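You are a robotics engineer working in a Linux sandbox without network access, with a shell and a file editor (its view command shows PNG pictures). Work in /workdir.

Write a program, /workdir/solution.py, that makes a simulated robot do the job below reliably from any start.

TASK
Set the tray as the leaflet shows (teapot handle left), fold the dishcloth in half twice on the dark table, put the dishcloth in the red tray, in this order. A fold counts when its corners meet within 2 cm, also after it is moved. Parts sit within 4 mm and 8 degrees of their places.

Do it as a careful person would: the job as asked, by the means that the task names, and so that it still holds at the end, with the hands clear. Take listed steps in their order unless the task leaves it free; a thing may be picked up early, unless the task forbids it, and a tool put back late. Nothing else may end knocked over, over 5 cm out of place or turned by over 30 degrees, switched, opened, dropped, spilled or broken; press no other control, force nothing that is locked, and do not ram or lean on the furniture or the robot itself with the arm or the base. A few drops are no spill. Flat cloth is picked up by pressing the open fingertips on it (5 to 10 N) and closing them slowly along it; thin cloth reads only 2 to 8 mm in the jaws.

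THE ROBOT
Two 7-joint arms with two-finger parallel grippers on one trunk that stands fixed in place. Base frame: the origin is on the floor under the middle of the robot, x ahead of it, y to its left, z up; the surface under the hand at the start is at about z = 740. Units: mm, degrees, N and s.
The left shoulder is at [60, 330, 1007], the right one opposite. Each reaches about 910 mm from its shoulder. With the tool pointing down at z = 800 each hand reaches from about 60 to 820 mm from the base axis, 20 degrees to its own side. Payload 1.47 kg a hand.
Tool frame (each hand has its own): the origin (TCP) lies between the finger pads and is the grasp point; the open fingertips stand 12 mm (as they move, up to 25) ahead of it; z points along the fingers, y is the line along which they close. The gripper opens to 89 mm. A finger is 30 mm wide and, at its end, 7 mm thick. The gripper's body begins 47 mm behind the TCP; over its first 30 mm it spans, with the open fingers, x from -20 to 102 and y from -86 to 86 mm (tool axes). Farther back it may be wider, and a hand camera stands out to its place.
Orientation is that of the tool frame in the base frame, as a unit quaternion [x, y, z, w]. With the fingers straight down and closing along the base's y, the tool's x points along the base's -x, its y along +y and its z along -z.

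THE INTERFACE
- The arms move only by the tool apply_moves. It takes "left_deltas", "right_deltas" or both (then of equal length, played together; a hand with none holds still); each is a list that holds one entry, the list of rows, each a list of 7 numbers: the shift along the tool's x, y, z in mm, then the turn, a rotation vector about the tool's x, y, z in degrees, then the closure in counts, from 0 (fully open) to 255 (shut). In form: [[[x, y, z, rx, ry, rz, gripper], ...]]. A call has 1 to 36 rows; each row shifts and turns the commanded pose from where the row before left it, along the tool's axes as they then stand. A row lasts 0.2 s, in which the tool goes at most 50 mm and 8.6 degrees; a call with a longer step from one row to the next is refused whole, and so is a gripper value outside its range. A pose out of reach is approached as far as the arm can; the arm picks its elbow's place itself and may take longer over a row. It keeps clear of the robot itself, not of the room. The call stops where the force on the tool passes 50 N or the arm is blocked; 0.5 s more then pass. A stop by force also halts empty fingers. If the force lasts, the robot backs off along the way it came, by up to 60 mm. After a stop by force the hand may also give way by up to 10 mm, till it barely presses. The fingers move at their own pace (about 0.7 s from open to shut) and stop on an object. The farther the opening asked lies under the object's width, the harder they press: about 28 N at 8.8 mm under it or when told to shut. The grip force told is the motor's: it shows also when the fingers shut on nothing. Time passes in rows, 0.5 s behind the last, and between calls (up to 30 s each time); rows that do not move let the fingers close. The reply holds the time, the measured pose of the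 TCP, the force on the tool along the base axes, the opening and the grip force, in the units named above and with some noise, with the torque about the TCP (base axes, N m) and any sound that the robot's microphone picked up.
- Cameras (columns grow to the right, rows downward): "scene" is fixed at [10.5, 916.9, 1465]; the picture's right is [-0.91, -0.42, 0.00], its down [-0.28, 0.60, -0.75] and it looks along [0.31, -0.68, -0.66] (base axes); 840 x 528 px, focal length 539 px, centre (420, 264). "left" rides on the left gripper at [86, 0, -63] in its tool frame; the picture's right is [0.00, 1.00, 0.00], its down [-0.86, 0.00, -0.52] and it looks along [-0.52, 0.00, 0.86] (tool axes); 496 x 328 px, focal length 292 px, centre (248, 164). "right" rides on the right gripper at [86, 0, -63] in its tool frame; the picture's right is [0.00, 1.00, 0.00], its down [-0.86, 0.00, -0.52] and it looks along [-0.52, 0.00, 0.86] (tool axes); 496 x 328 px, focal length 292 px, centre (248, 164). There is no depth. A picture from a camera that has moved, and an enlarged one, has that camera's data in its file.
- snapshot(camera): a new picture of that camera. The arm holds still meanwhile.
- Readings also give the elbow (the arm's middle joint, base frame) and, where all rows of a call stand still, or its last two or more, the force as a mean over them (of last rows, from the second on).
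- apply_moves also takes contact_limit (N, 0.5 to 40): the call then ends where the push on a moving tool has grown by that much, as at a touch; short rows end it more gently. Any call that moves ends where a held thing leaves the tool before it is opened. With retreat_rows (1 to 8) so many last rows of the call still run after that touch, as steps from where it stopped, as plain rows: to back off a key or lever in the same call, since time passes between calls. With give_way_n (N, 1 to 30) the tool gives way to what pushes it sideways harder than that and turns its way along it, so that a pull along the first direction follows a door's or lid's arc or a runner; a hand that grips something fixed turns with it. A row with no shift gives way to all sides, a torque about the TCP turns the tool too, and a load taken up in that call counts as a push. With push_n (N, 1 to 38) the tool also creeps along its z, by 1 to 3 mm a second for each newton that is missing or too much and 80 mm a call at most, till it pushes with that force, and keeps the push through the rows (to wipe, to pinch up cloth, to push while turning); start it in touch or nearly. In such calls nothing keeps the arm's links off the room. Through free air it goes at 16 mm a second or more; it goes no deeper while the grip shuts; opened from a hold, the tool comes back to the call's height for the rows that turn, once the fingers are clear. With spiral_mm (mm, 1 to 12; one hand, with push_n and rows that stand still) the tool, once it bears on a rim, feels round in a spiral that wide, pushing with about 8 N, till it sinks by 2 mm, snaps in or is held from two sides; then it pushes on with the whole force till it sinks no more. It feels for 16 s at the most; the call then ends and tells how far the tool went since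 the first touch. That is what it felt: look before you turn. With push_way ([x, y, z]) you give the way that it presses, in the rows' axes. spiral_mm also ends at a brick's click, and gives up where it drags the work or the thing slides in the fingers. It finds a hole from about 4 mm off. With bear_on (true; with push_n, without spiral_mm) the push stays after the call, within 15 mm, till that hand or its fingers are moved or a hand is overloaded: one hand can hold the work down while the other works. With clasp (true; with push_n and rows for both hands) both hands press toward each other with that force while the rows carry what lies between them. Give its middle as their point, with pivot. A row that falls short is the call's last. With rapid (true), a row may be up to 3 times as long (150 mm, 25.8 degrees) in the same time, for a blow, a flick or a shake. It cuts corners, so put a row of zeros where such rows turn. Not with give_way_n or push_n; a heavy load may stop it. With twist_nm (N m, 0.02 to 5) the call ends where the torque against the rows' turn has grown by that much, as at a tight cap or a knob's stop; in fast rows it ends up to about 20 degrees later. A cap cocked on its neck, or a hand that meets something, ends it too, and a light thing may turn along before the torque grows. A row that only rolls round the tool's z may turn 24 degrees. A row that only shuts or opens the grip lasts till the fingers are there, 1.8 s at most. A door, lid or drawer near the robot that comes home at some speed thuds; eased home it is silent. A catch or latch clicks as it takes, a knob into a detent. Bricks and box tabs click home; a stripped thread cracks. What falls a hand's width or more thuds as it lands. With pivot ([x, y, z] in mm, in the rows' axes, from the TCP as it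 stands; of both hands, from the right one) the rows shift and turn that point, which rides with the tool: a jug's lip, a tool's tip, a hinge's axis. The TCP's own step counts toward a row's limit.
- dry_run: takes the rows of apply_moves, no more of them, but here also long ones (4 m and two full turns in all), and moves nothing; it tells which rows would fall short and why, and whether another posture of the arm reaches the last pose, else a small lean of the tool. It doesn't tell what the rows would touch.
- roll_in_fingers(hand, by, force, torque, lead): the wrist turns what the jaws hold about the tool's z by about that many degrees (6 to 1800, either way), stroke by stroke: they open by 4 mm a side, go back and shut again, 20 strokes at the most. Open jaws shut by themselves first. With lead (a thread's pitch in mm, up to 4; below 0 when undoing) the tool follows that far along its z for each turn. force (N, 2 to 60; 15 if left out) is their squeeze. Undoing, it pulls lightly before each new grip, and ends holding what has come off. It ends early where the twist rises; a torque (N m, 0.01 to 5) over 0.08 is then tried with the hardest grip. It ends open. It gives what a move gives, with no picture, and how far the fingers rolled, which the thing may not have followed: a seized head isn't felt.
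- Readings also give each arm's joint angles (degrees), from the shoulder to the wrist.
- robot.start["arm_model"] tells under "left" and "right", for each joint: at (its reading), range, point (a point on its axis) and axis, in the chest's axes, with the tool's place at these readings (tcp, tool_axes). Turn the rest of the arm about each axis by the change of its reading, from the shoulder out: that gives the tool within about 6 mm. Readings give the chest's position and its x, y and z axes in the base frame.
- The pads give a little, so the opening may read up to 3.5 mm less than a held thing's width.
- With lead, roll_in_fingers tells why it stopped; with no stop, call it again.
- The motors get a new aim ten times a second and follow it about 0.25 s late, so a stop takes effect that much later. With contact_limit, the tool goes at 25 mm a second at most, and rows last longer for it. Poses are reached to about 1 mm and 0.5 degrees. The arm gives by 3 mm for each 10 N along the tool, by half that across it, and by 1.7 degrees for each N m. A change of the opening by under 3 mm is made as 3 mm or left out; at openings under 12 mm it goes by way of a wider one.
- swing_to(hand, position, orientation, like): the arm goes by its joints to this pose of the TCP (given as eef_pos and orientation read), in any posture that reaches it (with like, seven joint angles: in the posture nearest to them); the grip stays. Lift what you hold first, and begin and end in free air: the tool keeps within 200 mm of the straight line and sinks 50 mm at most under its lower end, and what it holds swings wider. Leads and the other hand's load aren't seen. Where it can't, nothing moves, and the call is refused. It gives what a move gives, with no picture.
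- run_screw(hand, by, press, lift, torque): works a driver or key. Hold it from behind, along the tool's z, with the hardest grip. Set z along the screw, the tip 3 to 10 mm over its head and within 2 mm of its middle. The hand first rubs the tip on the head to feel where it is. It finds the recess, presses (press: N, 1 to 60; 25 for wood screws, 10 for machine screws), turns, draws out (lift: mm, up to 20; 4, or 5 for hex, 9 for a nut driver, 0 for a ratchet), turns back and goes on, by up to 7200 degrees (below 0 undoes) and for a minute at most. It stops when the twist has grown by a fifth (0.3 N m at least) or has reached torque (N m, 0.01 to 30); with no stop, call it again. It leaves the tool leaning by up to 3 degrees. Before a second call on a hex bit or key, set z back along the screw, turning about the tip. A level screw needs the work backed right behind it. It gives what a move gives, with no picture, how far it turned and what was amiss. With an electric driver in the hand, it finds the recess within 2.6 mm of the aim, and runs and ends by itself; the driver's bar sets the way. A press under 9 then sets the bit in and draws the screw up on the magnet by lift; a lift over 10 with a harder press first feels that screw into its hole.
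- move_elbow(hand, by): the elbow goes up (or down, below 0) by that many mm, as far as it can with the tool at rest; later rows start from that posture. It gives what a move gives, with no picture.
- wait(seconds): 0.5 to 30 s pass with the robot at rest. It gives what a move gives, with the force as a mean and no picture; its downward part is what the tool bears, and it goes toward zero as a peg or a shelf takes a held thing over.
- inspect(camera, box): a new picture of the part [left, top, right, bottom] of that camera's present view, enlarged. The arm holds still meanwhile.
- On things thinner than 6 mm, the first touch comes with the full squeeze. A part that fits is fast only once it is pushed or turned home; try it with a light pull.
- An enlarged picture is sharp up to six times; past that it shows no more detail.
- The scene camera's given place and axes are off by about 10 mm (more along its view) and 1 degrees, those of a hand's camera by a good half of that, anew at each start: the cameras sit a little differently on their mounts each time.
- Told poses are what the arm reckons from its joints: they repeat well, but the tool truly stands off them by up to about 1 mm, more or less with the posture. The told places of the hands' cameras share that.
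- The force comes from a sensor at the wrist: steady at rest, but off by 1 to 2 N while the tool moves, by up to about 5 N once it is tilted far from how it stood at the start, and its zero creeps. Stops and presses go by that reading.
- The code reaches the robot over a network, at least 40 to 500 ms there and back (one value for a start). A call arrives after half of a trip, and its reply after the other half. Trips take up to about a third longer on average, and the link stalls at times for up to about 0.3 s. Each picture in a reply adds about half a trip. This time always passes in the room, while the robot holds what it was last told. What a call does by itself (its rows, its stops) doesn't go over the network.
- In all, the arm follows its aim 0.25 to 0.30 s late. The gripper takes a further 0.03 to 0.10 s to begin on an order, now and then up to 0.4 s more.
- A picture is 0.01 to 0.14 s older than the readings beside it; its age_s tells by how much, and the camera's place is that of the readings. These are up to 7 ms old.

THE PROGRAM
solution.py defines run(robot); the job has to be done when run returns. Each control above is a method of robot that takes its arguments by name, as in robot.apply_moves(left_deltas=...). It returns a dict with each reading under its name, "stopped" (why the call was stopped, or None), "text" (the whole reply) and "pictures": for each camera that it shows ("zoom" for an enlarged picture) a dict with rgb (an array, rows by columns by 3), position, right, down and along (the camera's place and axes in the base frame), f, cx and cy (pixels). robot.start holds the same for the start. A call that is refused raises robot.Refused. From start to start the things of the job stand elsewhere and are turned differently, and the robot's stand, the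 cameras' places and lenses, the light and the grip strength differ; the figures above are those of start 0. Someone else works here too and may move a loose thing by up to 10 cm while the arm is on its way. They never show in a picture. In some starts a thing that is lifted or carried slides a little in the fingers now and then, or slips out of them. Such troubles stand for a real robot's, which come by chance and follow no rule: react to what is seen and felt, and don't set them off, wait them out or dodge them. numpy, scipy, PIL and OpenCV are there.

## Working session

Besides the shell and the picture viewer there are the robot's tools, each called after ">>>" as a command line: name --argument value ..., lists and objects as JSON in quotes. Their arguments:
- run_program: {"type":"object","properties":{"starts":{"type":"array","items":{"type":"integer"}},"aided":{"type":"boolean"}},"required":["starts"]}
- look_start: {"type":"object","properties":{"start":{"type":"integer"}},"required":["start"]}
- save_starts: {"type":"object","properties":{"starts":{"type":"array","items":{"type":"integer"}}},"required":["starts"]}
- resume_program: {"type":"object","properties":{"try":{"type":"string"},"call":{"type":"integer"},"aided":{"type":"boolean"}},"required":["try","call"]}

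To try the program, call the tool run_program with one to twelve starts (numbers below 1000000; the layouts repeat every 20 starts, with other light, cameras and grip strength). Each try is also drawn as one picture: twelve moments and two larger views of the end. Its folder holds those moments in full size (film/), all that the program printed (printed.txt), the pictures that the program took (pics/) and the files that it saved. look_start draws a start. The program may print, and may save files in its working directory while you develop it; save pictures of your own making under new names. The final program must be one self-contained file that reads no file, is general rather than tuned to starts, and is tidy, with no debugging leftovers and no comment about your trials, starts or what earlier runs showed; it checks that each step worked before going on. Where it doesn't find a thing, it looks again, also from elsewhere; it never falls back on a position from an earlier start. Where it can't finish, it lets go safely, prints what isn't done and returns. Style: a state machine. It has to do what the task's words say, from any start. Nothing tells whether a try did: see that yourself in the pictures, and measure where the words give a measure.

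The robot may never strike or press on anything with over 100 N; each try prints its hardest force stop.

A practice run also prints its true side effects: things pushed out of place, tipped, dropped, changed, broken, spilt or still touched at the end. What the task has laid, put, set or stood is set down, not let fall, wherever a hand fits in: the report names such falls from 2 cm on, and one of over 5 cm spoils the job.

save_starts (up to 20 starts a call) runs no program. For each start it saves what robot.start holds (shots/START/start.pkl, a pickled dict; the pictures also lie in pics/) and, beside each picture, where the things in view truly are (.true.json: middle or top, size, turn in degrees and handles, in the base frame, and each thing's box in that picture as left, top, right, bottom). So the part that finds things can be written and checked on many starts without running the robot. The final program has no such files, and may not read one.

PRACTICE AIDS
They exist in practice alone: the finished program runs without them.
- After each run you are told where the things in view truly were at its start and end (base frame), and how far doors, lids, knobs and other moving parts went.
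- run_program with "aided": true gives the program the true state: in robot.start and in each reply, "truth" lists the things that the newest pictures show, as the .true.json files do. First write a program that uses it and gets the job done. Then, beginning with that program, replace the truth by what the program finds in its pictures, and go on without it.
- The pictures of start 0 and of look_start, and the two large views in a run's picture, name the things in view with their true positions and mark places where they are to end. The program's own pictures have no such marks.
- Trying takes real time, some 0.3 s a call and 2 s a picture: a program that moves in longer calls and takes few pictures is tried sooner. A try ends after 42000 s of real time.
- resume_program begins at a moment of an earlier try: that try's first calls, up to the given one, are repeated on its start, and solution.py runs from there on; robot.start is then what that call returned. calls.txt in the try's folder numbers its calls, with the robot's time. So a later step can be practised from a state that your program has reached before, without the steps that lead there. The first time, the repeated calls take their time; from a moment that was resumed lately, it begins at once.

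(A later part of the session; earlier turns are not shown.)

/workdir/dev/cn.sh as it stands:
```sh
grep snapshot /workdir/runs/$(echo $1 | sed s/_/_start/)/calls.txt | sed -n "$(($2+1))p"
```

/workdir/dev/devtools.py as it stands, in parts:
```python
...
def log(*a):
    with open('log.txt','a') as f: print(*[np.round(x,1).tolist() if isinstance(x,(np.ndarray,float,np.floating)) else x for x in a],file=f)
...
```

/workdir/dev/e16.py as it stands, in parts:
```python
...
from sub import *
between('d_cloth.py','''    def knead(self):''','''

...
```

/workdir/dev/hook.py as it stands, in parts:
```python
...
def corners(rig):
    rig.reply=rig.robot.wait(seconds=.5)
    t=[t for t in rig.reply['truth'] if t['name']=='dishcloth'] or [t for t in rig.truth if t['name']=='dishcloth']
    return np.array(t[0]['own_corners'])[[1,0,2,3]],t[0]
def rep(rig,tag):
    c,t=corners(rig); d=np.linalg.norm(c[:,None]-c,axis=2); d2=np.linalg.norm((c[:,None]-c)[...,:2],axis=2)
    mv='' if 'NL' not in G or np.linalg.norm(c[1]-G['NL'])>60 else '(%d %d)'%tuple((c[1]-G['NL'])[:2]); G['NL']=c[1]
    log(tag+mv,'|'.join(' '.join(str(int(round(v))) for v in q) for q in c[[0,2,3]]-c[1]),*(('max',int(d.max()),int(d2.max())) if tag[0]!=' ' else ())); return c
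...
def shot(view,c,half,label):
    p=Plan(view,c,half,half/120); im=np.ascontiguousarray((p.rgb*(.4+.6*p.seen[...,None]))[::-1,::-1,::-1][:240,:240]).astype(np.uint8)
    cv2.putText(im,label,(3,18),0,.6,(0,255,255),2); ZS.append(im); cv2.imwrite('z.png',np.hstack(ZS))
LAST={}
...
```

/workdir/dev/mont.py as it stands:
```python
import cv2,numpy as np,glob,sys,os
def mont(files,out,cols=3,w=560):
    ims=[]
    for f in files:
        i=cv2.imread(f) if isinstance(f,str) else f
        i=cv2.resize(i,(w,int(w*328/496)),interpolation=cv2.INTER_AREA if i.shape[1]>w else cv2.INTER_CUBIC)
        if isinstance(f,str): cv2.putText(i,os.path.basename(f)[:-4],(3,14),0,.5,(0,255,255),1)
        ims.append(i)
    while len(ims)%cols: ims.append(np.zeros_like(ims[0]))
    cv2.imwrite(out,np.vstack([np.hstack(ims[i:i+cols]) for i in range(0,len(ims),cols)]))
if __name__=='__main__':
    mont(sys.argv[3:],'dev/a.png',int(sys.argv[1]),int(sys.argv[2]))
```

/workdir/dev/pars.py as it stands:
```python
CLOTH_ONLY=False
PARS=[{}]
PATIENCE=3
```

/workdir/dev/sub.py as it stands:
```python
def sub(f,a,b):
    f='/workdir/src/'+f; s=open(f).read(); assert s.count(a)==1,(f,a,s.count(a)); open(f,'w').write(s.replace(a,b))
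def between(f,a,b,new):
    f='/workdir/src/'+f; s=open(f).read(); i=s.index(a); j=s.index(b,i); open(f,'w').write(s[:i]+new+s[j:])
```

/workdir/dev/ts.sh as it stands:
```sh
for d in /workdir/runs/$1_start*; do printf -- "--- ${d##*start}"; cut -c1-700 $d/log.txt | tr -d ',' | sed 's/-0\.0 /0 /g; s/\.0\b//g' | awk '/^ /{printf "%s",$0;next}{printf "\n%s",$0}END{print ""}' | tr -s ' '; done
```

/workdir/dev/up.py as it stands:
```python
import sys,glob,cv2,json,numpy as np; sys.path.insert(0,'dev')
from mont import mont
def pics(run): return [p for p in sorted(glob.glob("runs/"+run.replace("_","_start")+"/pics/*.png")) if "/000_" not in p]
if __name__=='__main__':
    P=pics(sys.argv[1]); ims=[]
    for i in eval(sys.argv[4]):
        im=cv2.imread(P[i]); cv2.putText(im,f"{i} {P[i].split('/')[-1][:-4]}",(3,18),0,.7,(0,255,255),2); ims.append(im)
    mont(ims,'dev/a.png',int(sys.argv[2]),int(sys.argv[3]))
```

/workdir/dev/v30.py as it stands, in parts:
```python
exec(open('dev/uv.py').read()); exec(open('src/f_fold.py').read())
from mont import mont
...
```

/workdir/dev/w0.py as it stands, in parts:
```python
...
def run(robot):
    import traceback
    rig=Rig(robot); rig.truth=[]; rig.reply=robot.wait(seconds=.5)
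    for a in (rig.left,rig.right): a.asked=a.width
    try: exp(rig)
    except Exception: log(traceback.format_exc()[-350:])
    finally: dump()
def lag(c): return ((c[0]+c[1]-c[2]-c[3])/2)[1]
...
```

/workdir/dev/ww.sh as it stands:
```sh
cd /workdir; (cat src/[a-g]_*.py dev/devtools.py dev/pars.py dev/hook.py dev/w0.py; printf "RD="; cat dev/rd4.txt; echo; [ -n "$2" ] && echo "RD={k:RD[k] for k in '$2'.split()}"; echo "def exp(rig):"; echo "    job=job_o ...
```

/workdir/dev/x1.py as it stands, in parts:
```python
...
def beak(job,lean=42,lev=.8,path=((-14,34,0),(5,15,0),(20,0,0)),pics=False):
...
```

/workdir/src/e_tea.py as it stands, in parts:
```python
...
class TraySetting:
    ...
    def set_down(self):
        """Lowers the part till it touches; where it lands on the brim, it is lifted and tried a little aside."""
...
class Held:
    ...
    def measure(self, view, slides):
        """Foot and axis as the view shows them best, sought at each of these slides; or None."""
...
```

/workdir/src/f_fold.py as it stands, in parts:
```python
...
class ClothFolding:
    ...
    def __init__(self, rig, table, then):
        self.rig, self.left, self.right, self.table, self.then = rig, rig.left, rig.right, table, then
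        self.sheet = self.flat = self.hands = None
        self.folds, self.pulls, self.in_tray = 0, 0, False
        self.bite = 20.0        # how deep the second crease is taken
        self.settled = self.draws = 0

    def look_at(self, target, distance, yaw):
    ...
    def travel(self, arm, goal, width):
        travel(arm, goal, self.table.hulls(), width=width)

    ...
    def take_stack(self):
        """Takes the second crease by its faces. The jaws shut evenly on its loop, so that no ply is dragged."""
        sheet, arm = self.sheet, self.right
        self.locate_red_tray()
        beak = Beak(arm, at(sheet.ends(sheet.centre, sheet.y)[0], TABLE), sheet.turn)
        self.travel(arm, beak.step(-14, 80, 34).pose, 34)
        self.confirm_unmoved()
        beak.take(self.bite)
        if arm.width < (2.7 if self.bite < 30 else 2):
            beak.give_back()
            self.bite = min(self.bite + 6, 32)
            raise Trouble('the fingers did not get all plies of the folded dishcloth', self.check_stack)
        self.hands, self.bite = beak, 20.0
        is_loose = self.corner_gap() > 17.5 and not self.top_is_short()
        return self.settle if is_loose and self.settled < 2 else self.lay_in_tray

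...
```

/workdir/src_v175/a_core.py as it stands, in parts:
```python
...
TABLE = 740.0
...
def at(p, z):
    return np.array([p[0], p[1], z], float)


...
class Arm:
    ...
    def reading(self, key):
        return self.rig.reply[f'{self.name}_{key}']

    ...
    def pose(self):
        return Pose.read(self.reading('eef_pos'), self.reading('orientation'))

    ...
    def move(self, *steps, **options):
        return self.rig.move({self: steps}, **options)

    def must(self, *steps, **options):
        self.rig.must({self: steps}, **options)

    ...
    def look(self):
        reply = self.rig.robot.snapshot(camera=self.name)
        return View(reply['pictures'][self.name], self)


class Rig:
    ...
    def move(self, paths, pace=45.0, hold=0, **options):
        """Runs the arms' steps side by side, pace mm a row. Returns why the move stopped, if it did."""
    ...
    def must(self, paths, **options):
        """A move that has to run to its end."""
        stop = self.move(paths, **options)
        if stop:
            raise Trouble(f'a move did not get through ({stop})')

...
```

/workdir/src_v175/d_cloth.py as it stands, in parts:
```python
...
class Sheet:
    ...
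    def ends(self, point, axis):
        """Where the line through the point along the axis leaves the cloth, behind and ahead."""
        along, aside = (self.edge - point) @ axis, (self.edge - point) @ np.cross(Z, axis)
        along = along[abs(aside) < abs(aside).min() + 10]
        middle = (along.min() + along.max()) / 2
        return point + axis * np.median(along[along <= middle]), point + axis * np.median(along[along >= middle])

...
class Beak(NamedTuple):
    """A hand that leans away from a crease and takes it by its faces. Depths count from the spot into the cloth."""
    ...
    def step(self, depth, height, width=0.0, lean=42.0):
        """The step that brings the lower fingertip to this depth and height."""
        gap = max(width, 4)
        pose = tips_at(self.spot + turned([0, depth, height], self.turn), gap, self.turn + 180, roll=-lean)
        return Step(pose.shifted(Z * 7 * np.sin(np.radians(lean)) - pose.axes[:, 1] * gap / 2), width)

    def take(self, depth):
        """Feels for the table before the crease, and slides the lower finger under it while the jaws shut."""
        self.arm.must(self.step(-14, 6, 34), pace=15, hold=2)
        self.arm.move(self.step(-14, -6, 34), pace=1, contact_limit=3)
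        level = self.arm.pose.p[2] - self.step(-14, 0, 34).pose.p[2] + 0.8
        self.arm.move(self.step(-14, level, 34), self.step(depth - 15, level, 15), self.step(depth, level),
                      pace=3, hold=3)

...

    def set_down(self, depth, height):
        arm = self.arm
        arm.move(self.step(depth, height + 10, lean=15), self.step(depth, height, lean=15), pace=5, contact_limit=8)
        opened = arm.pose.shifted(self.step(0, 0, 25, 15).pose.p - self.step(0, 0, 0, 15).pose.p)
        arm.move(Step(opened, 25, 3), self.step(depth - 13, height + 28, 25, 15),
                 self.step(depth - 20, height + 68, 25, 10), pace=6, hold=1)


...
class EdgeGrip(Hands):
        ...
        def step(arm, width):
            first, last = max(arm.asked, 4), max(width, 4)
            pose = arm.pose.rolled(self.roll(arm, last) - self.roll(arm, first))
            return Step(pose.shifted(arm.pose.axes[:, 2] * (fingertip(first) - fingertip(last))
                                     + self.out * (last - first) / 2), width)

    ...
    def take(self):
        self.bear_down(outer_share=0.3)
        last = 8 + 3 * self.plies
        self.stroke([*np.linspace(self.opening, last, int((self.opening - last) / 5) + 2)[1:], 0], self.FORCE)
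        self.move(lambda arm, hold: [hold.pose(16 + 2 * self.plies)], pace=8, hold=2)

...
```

>>> resume_program --try "175_start228" --call 272 --aided true

```text
start 228: the program ran to its end; ended at 630 s after 63 calls; force stops 0; side effects: none; picture: runs/178_start228/film.png
truly, at the start (base frame, mm): clay teapot middle [324.0, 327.0, 772.0], turned -3.0 degrees; tea strainer middle [302.0, 192.0, 758.0], turned 75.0 degrees; teapot lid middle [299.0, 106.0, 756.0], turned 96.0 degrees; green tea caddy middle [401.0, 210.0, 775.0], turned 91.0 degrees; caddy lid middle [417.0, 93.0, 750.0], turned -84.0 degrees; tasting cup middle [323.0, 465.0, 765.0], turned 72.0 degrees; tasting cup middle [492.0, 542.0, 765.0], turned -27.0 degrees; tasting cup middle [629.0, 555.0, 765.0], turned 134.0 degrees; tasting cup middle [429.0, 456.0, 765.0], turned -8.0 degrees; dishcloth middle [425.0, -88.0, 741.0], its own corners [[251.0, 57.0, 741.0], [248.0, -217.0, 741.0], [591.0, -227.0, 741.0], [594.0, 47.0, 742.0]], 100% lying open; dark table top [580.0, 50.0, 740.0], turned -90.0 degrees; towel basket top [450.0, -350.0, 745.0], turned -90.0 degrees; red tray middle [450.0, -350.0, 755.0], turned -90.0 degrees; bamboo tea tray middle [535.0, 275.0, 748.0], turned -90.0 degrees
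truly, at the end (base frame, mm): clay teapot middle [581.0, 321.0, 780.0], turned 178.0 degrees; tea strainer middle [569.0, 296.0, 796.0], turned 106.0 degrees; teapot lid middle [569.0, 295.0, 823.0], turned 135.0 degrees; green tea caddy middle [575.0, 186.0, 783.0], turned 71.0 degrees; caddy lid middle [576.0, 186.0, 814.0], turned -115.0 degrees; tasting cup middle [482.0, 242.0, 773.0], turned -57.0 degrees; tasting cup middle [482.0, 307.0, 773.0], turned 74.0 degrees; tasting cup middle [482.0, 371.0, 773.0], turned 144.0 degrees; tasting cup middle [483.0, 178.0, 773.0], turned -48.0 degrees; dishcloth middle [401.0, -105.0, 745.0], its own corners [[305.0, -60.0, 743.0], [308.0, -61.0, 757.0], [305.0, -74.0, 751.0], [315.0, -61.0, 741.0]], 27% lying open; dark table top [580.0, 50.0, 740.0], turned -90.0 degrees; towel basket top [450.0, -350.0, 745.0], turned -90.0 degrees; red tray middle [450.0, -350.0, 755.0], turned -90.0 degrees; bamboo tea tray middle [535.0, 275.0, 748.0], turned -90.0 degrees; tea tray leaflet middle [762.0, 263.0, 873.0], turned -84.0 degrees
```

```bash
cd /workdir && sh dev/ts.sh 178; ls runs/178_start228/pics/*.png | wc -l; python3 dev/up.py 178_228 4 400 "[-11,-10,-8,-7,-5,-4,-2,-1]"
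```

```text
--- 228
B28 4 2 13|-1 -10 8|10 -2 -2 max 16 13 w 4.4 2.8 slid 14 13 9 8 lag 7.5 7.5 7
B20(-7 -37) 3 1 13|-2 -12 8|10 -2 -2 max 18 15 w 4 3.6 slid 7 7 6 6 lag 7 7 7.5
B34(-4 -32) 4 -1 13|0 -13 8|10 -1 -2 max 18 15 w 4.4 4 slid 20 20 20 20 lag 7.5 7.5 6.5
B28(6 -33) 3 -1 14|0 -14 8|10 -1 -2 max 19 16 w 5.6 4.4 slid 14 14 14 14 lag 6.5 6.5 7
14
```

View /workdir/dev/a.png

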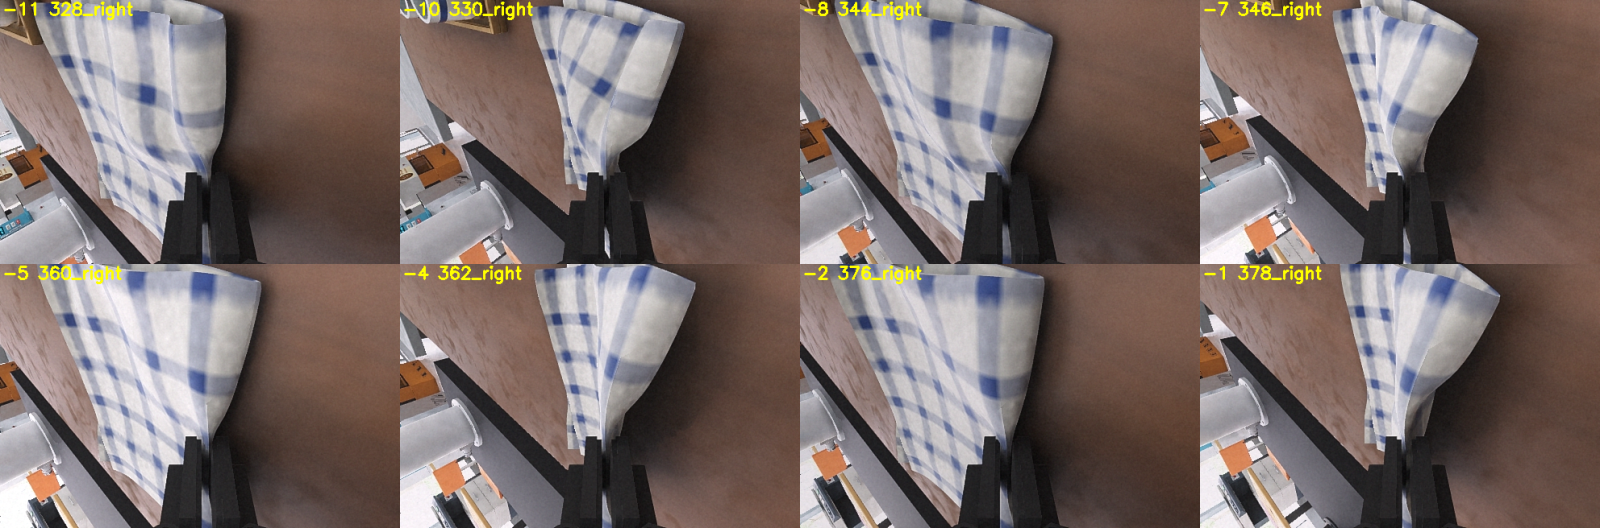

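```bash
cd /workdir && cat >> dev/w0.py <<'E'
def take2(b,depth,lean,g,start):
    st=lambda *a:b.step(*a,lean=lean); A=b.arm; W=max(34,g+14)
    A.must(st(-14,6,W),pace=15,hold=2); A.move(st(-14,-6,W),pace=1,contact_limit=3)
    level=A.pose.p[2]-st(-14,0,W).pose.p[2]+0.8
    A.move(st(-14,level,W),st(start,level,g),st(depth,level,0),pace=3,hold=3)
def bite2(job,depth,lean,g,start=3,dx=0,far=-20):
    s,R,rig=job.measure(job.sheet.centre,330,9),job.right,job.rig; shot(LAST['right'],s.centre,125,'')
    b=Beak(R,at(s.ends(s.centre+s.x*dx,s.y)[0],TABLE),s.turn); job.travel(R,b.step(-14,80,34,lean).pose,34)
    c0,_=corners(rig); take2(b,depth,lean,g,start); c1,_=corners(rig); w=R.width; F=R.reading('force'); R.look('took')
    R.must(b.step(10,58),pace=12,hold=1); R.look('up'); R.must(b.step(-5,42,lean=30),pace=12,hold=1); w2=R.width; b.set_down(far,7)
    c2=rep(rig,'B%d/%d'%(depth,lean)); log(' w',w,w2,'F',int(F[2]),'slid',*(c1-c0)[[3,1,0,2],1].round(),'lag',lag(c0),lag(c1),lag(c2))
E
sh dev/ww.sh "[bite2(job,*d) for d in ((24,32,21),(30,25,27),(24,32,21),(30,25,27))]" 175_228
```

```text
(no output)
```

>>> resume_program --try "175_start228" --call 272 --aided true

```text
start 228: the program ran to its end; ended at 630 s after 63 calls; force stops 0; side effects: none; picture: runs/179_start228/film.png
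truly, at the start (base frame, mm): clay teapot middle [324.0, 327.0, 772.0], turned -3.0 degrees; tea strainer middle [302.0, 192.0, 758.0], turned 75.0 degrees; teapot lid middle [299.0, 106.0, 756.0], turned 96.0 degrees; green tea caddy middle [401.0, 210.0, 775.0], turned 91.0 degrees; caddy lid middle [417.0, 93.0, 750.0], turned -84.0 degrees; tasting cup middle [323.0, 465.0, 765.0], turned 72.0 degrees; tasting cup middle [492.0, 542.0, 765.0], turned -27.0 degrees; tasting cup middle [629.0, 555.0, 765.0], turned 134.0 degrees; tasting cup middle [429.0, 456.0, 765.0], turned -8.0 degrees; dishcloth middle [425.0, -88.0, 741.0], its own corners [[251.0, 57.0, 741.0], [248.0, -217.0, 741.0], [591.0, -227.0, 741.0], [594.0, 47.0, 742.0]], 100% lying open; dark table top [580.0, 50.0, 740.0], turned -90.0 degrees; towel basket top [450.0, -350.0, 745.0], turned -90.0 degrees; red tray middle [450.0, -350.0, 755.0], turned -90.0 degrees; bamboo tea tray middle [535.0, 275.0, 748.0], turned -90.0 degrees
truly, at the end (base frame, mm): clay teapot middle [581.0, 321.0, 780.0], turned 178.0 degrees; tea strainer middle [569.0, 296.0, 796.0], turned 106.0 degrees; teapot lid middle [569.0, 295.0, 823.0], turned 135.0 degrees; green tea caddy middle [575.0, 186.0, 783.0], turned 71.0 degrees; caddy lid middle [576.0, 186.0, 814.0], turned -115.0 degrees; tasting cup middle [482.0, 242.0, 773.0], turned -57.0 degrees; tasting cup middle [482.0, 307.0, 773.0], turned 74.0 degrees; tasting cup middle [482.0, 371.0, 773.0], turned 144.0 degrees; tasting cup middle [483.0, 178.0, 773.0], turned -48.0 degrees; dishcloth middle [403.0, -122.0, 745.0], its own corners [[308.0, -69.0, 743.0], [314.0, -70.0, 756.0], [310.0, -90.0, 755.0], [318.0, -70.0, 741.0]], 28% lying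 open; dark table top [580.0, 50.0, 740.0], turned -90.0 degrees; towel basket top [450.0, -350.0, 745.0], turned -90.0 degrees; red tray middle [450.0, -350.0, 755.0], turned -90.0 degrees; bamboo tea tray middle [535.0, 275.0, 748.0], turned -90.0 degrees; tea tray leaflet middle [762.0, 263.0, 873.0], turned -84.0 degrees
```

```bash
cd /workdir && R=$(ls runs | tail -1 | cut -c1-3); echo $R; sh dev/ts.sh $R; python3 dev/up.py ${R}_228 4 400 "[-11,-10,-8,-7,-5,-4,-2,-1]"
```

```text
179
--- 228
B24/32 5 5 14|2 -8 9|10 -2 -2 max 18 13 w 8 3.2 F 7 slid 4 3 5 4 lag 7.5 7.5 7.5
B30/25(-2 -36) 4 2 13|2 -13 9|10 -2 -2 max 17 15 w 6.8 6.4 F 2 slid 10 10 10 8 lag 7.5 8.5 8.5
B24/32(3 -32) 6 2 14|3 -13 9|10 -2 -2 max 17 15 w 4.8 4.4 F 2 slid 11 11 11 11 lag 8.5 8.5 8.5
B30/25(2 -38) 6 -1 13|2 -21 12|10 -1 -2 max 25 21 w 8.4 8 F 2 slid 7 7 7 4 lag 8.5 10 10.5
```

View /workdir/dev/a.png

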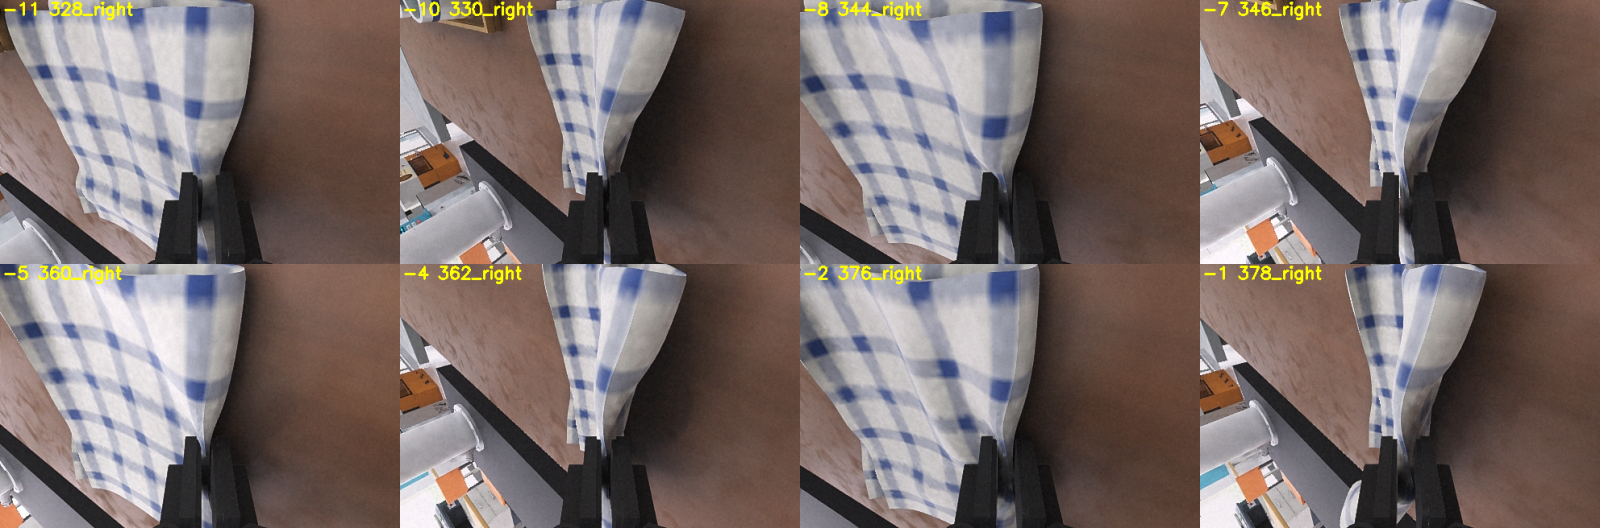

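```bash
cd /workdir && sh dev/cn.sh 175_228 86; sed -n '276,286p' runs/175_start228/calls.txt | tr '\n' ';'; cat >> dev/w0.py <<'E'
def watch(job):
    R,rig,red=job.right,job.rig,job.table.red_tray; R.asked=0
    b0=Beak(R,at((0,0),TABLE),R.pose.yaw-180); b0=b0._replace(spot=at(R.pose.p-b0.step(20,0).pose.p,TABLE)); b=Beak(R,red.centre,red.turn)
    def n(t): c=rep(rig,t); log(' w',R.width,'lag',lag(c)); R.look(t)
    n('took'); R.must(b0.step(20,20),pace=12,hold=2); n('up20'); R.must(b0.step(10,58),pace=12,hold=1); n('up58')
    for a in ((190,58),(95,62),(20,56),(-45,42,0,30)): R.must(b.step(*a),pace=12,hold=1); n('at%d'%a[0])
    b.set_down(-60,12); n('down')
E
sed -i 's/for a in (rig.left,rig.right): a.asked=a.width/for a in (rig.left,rig.right): a.asked=a.width if a.width>12 else 0/' dev/w0.py; sh dev/ww.sh "watch(job)" 175_228
```

```text
276 518.5 s snapshot
276 518.5 s snapshot;277 520.8 s apply_moves;278 523.9 s apply_moves;279 527.3 s apply_moves;280 535.0 s apply_moves;281 537.2 s apply_moves;282 541.4 s apply_moves;283 545.2 s apply_moves;284 545.4 s snapshot;285 548.6 s apply_moves;286 548.8 s snapshot;
```

>>> resume_program --try "175_start228" --call 279 --aided true

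```text
start 228: the program ran to its end; ended at 562 s after 27 calls; force stops 0; side effects: none; picture: runs/180_start228/film.png
truly, at the start (base frame, mm): clay teapot middle [324.0, 327.0, 772.0], turned -3.0 degrees; tea strainer middle [302.0, 192.0, 758.0], turned 75.0 degrees; teapot lid middle [299.0, 106.0, 756.0], turned 96.0 degrees; green tea caddy middle [401.0, 210.0, 775.0], turned 91.0 degrees; caddy lid middle [417.0, 93.0, 750.0], turned -84.0 degrees; tasting cup middle [323.0, 465.0, 765.0], turned 72.0 degrees; tasting cup middle [492.0, 542.0, 765.0], turned -27.0 degrees; tasting cup middle [629.0, 555.0, 765.0], turned 134.0 degrees; tasting cup middle [429.0, 456.0, 765.0], turned -8.0 degrees; dishcloth middle [425.0, -88.0, 741.0], its own corners [[251.0, 57.0, 741.0], [248.0, -217.0, 741.0], [591.0, -227.0, 741.0], [594.0, 47.0, 742.0]], 100% lying open; dark table top [580.0, 50.0, 740.0], turned -90.0 degrees; towel basket top [450.0, -350.0, 745.0], turned -90.0 degrees; red tray middle [450.0, -350.0, 755.0], turned -90.0 degrees; bamboo tea tray middle [535.0, 275.0, 748.0], turned -90.0 degrees
truly, at the end (base frame, mm): clay teapot middle [581.0, 321.0, 780.0], turned 178.0 degrees; tea strainer middle [569.0, 296.0, 796.0], turned 106.0 degrees; teapot lid middle [569.0, 295.0, 823.0], turned 135.0 degrees; green tea caddy middle [575.0, 186.0, 783.0], turned 71.0 degrees; caddy lid middle [576.0, 186.0, 814.0], turned -115.0 degrees; tasting cup middle [482.0, 242.0, 773.0], turned -57.0 degrees; tasting cup middle [482.0, 307.0, 773.0], turned 74.0 degrees; tasting cup middle [482.0, 371.0, 773.0], turned 144.0 degrees; tasting cup middle [483.0, 178.0, 773.0], turned -48.0 degrees; dishcloth middle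 [439.0, -349.0, 750.0], its own corners [[345.0, -303.0, 748.0], [349.0, -290.0, 757.0], [349.0, -306.0, 756.0], [353.0, -302.0, 746.0]], 28% lying open; dark table top [580.0, 50.0, 740.0], turned -90.0 degrees; towel basket top [450.0, -350.0, 745.0], turned -90.0 degrees; red tray middle [450.0, -350.0, 755.0], turned -90.0 degrees; bamboo tea tray middle [535.0, 275.0, 748.0], turned -90.0 degrees; tea tray leaflet middle [762.0, 263.0, 873.0], turned -84.0 degrees
```

```bash
cd /workdir && R=$(ls runs | tail -1 | cut -c1-3); echo $R; sh dev/ts.sh $R; python3 dev/up.py ${R}_228 4 400 "range(-8,0)"
```

```text
180
--- 228
took 7 14 11|4 1 5|10 -3 -2 max 21 17 w 6.8 lag 8
up20(-1 0) 5 12 12|3 -1 5|10 -3 -2 max 21 15 w 2.4 lag 8
up58(-4 -40) 3 15 11|3 0 5|10 -1 -2 max 21 17 w 2.4 lag 8
at190 2 15 11|3 0 5|10 0 -2 max 21 17 w 2.4 lag 7.5
at95 3 15 10|4 -1 4|11 -1 -2 max 21 17 w 2.4 lag 8.5
at20(2 -56) 5 17 2|4 4 13|8 -1 -3 max 18 18 w 2.4 lag 7
at-45 4 12 10|4 -5 10|8 1 -2 max 17 17 w 2.4 lag 8
down(-1 -6) 4 13 9|4 -3 8|8 1 -2 max 16 16 w 25.2 lag 7.5
```

View /workdir/dev/a.png

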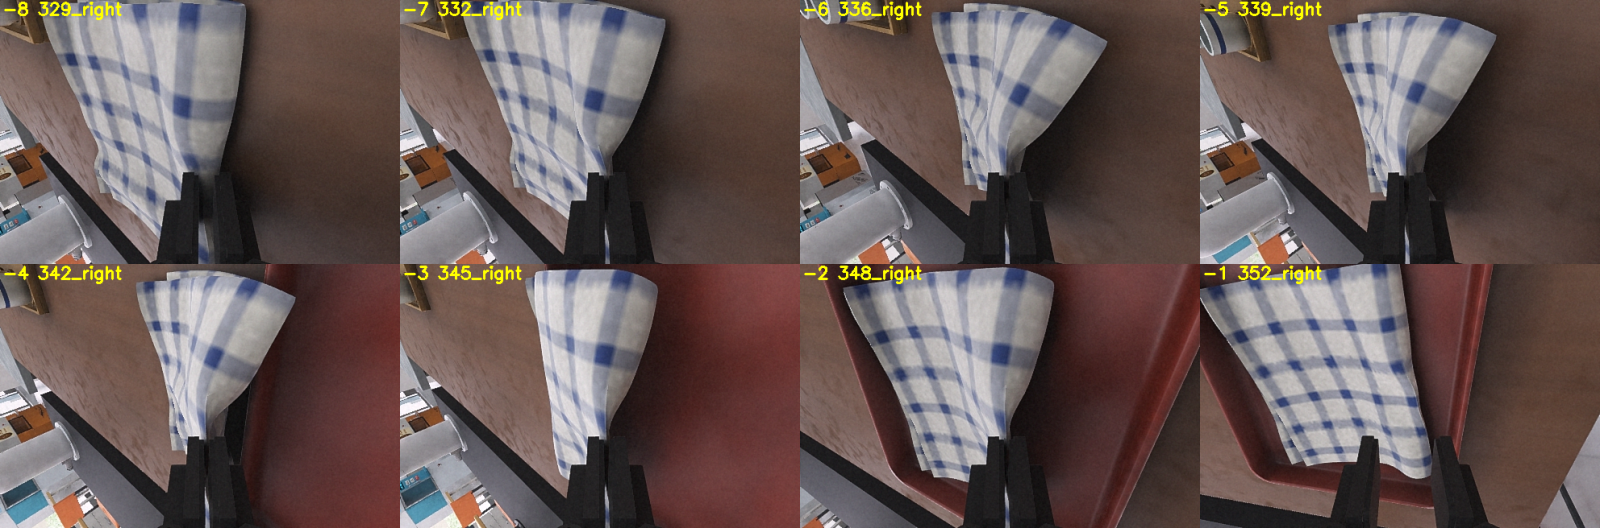

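```bash
cd /workdir && python3 - <<'E'
import sys; sys.path.insert(0,'dev')
from sub import *
between('d_cloth.py','    def take(self, depth):','    def set_down(self, depth, height):','''    def take(self, lean):
        """Feels for the table before the crease, slides the lower finger under it while the jaws shut, and lifts it.

        With less lean the upper finger lands farther in, so the bite is deeper, but the top ply is dragged more.
        """
        arm, bite = self.arm, 10 / np.sin(np.radians(lean))
        arm.must(self.step(-14, 6, 34, lean), pace=15, hold=2)
        arm.move(self.step(-14, -6, 34, lean), pace=1, contact_limit=3)
        level = arm.pose.p[2] - self.step(-14, 0, 34, lean).pose.p[2] + 0.8
        arm.move(*[self.step(depth, level, width, lean) for depth, width in ((-14, 34), (5, bite), (5 + bite, 0))],
                 pace=3, hold=3)
        arm.move(self.step(20, 20), pace=12, hold=2)

    def give_back(self):
        self.arm.move(self.step(20, 3), self.step(5, 3, 24), self.step(-14, 3, 34), self.step(-20, 80, 34),
                      pace=6, hold=1)

''')
sub('f_fold.py','''        self.bite = 20.0        # how deep the second crease is taken
        self.settled = self.draws = 0
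''','''        self.settled = self.draws = self.thin_bites = 0
''')
sub('f_fold.py','''        beak.take(self.bite)
        if arm.width < (2.7 if self.bite < 30 else 2):
            beak.give_back()
            self.bite = min(self.bite + 6, 32)
''','''        beak.take(max(42 - 5 * self.thin_bites, 32))
        if arm.width < (2.7 if self.thin_bites < 3 else 2):
            beak.give_back()
            self.thin_bites += 1
''')
sub('f_fold.py','self.hands, self.bite = beak, 20.0','self.hands, self.thin_bites = beak, 0')
E
grep -n "def set_down(self, depth" -B3 -A2 src/d_cloth.py; cat dev/pars.py dev/mk.sh; sed -n 80,120p dev/hook.py
```

```text
200-        self.arm.move(self.step(20, 3), self.step(5, 3, 24), self.step(-14, 3, 34), self.step(-20, 80, 34),
201-                      pace=6, hold=1)
202-
203:    def set_down(self, depth, height):
204-        arm = self.arm
205-        arm.move(self.step(depth, height + 10, lean=15), self.step(depth, height, lean=15), pace=5, contact_limit=8)
CLOTH_ONLY=False
PARS=[{}]
PATIENCE=3
cd /workdir; cat src/[a-g]_*.py dev/devtools.py dev/pars.py dev/hook.py > solution.py; python3 -c "import solution"
            if cls is ClothFolding and job.sheet:
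                shot(LAST['right'],job.sheet.centre,200,n)
                if n in('check_stack','check_in_tray'): after(job,n)
            raise
        except Exception: log(traceback.format_exc()[-700:]); raise
        try: after(job,n)
        except Exception: log('HOOK',traceback.format_exc()[-400:])
        return r
    setattr(cls,n,g)
import inspect as _I
for cls in (TraySetting,ClothFolding):
    for n,f in list(vars(cls).items()):
        if _I.isfunction(f) and len(_I.signature(f).parameters)==1 and ('return self.' in _I.getsource(f) or n in ('park','roll_back')) and n not in('is_neat','seat','stagger','top_is_short'): hook(cls,n)
_run=run
def run(robot):
    par=PARS[int(robot.start['pictures']['scene']['position'][0]*10)%len(PARS)]; globals().update(par)
    if len(PARS)>1: log('PAR',*par.values())
    try: _run(robot)
    except Exception: pass
    finally: dump()
```

```bash
cd /workdir && sed -i 's/CLOTH_ONLY=False/CLOTH_ONLY=True/; s/PATIENCE=3/PATIENCE=6/' dev/pars.py && cat >> dev/hook.py <<'E'
_bgb=Beak.give_back
def bgb(self):
    log(' THIN',self.arm.width); _bgb(self)
Beak.give_back=bgb
E
sh dev/mk.sh
```

```text
(no output)
```

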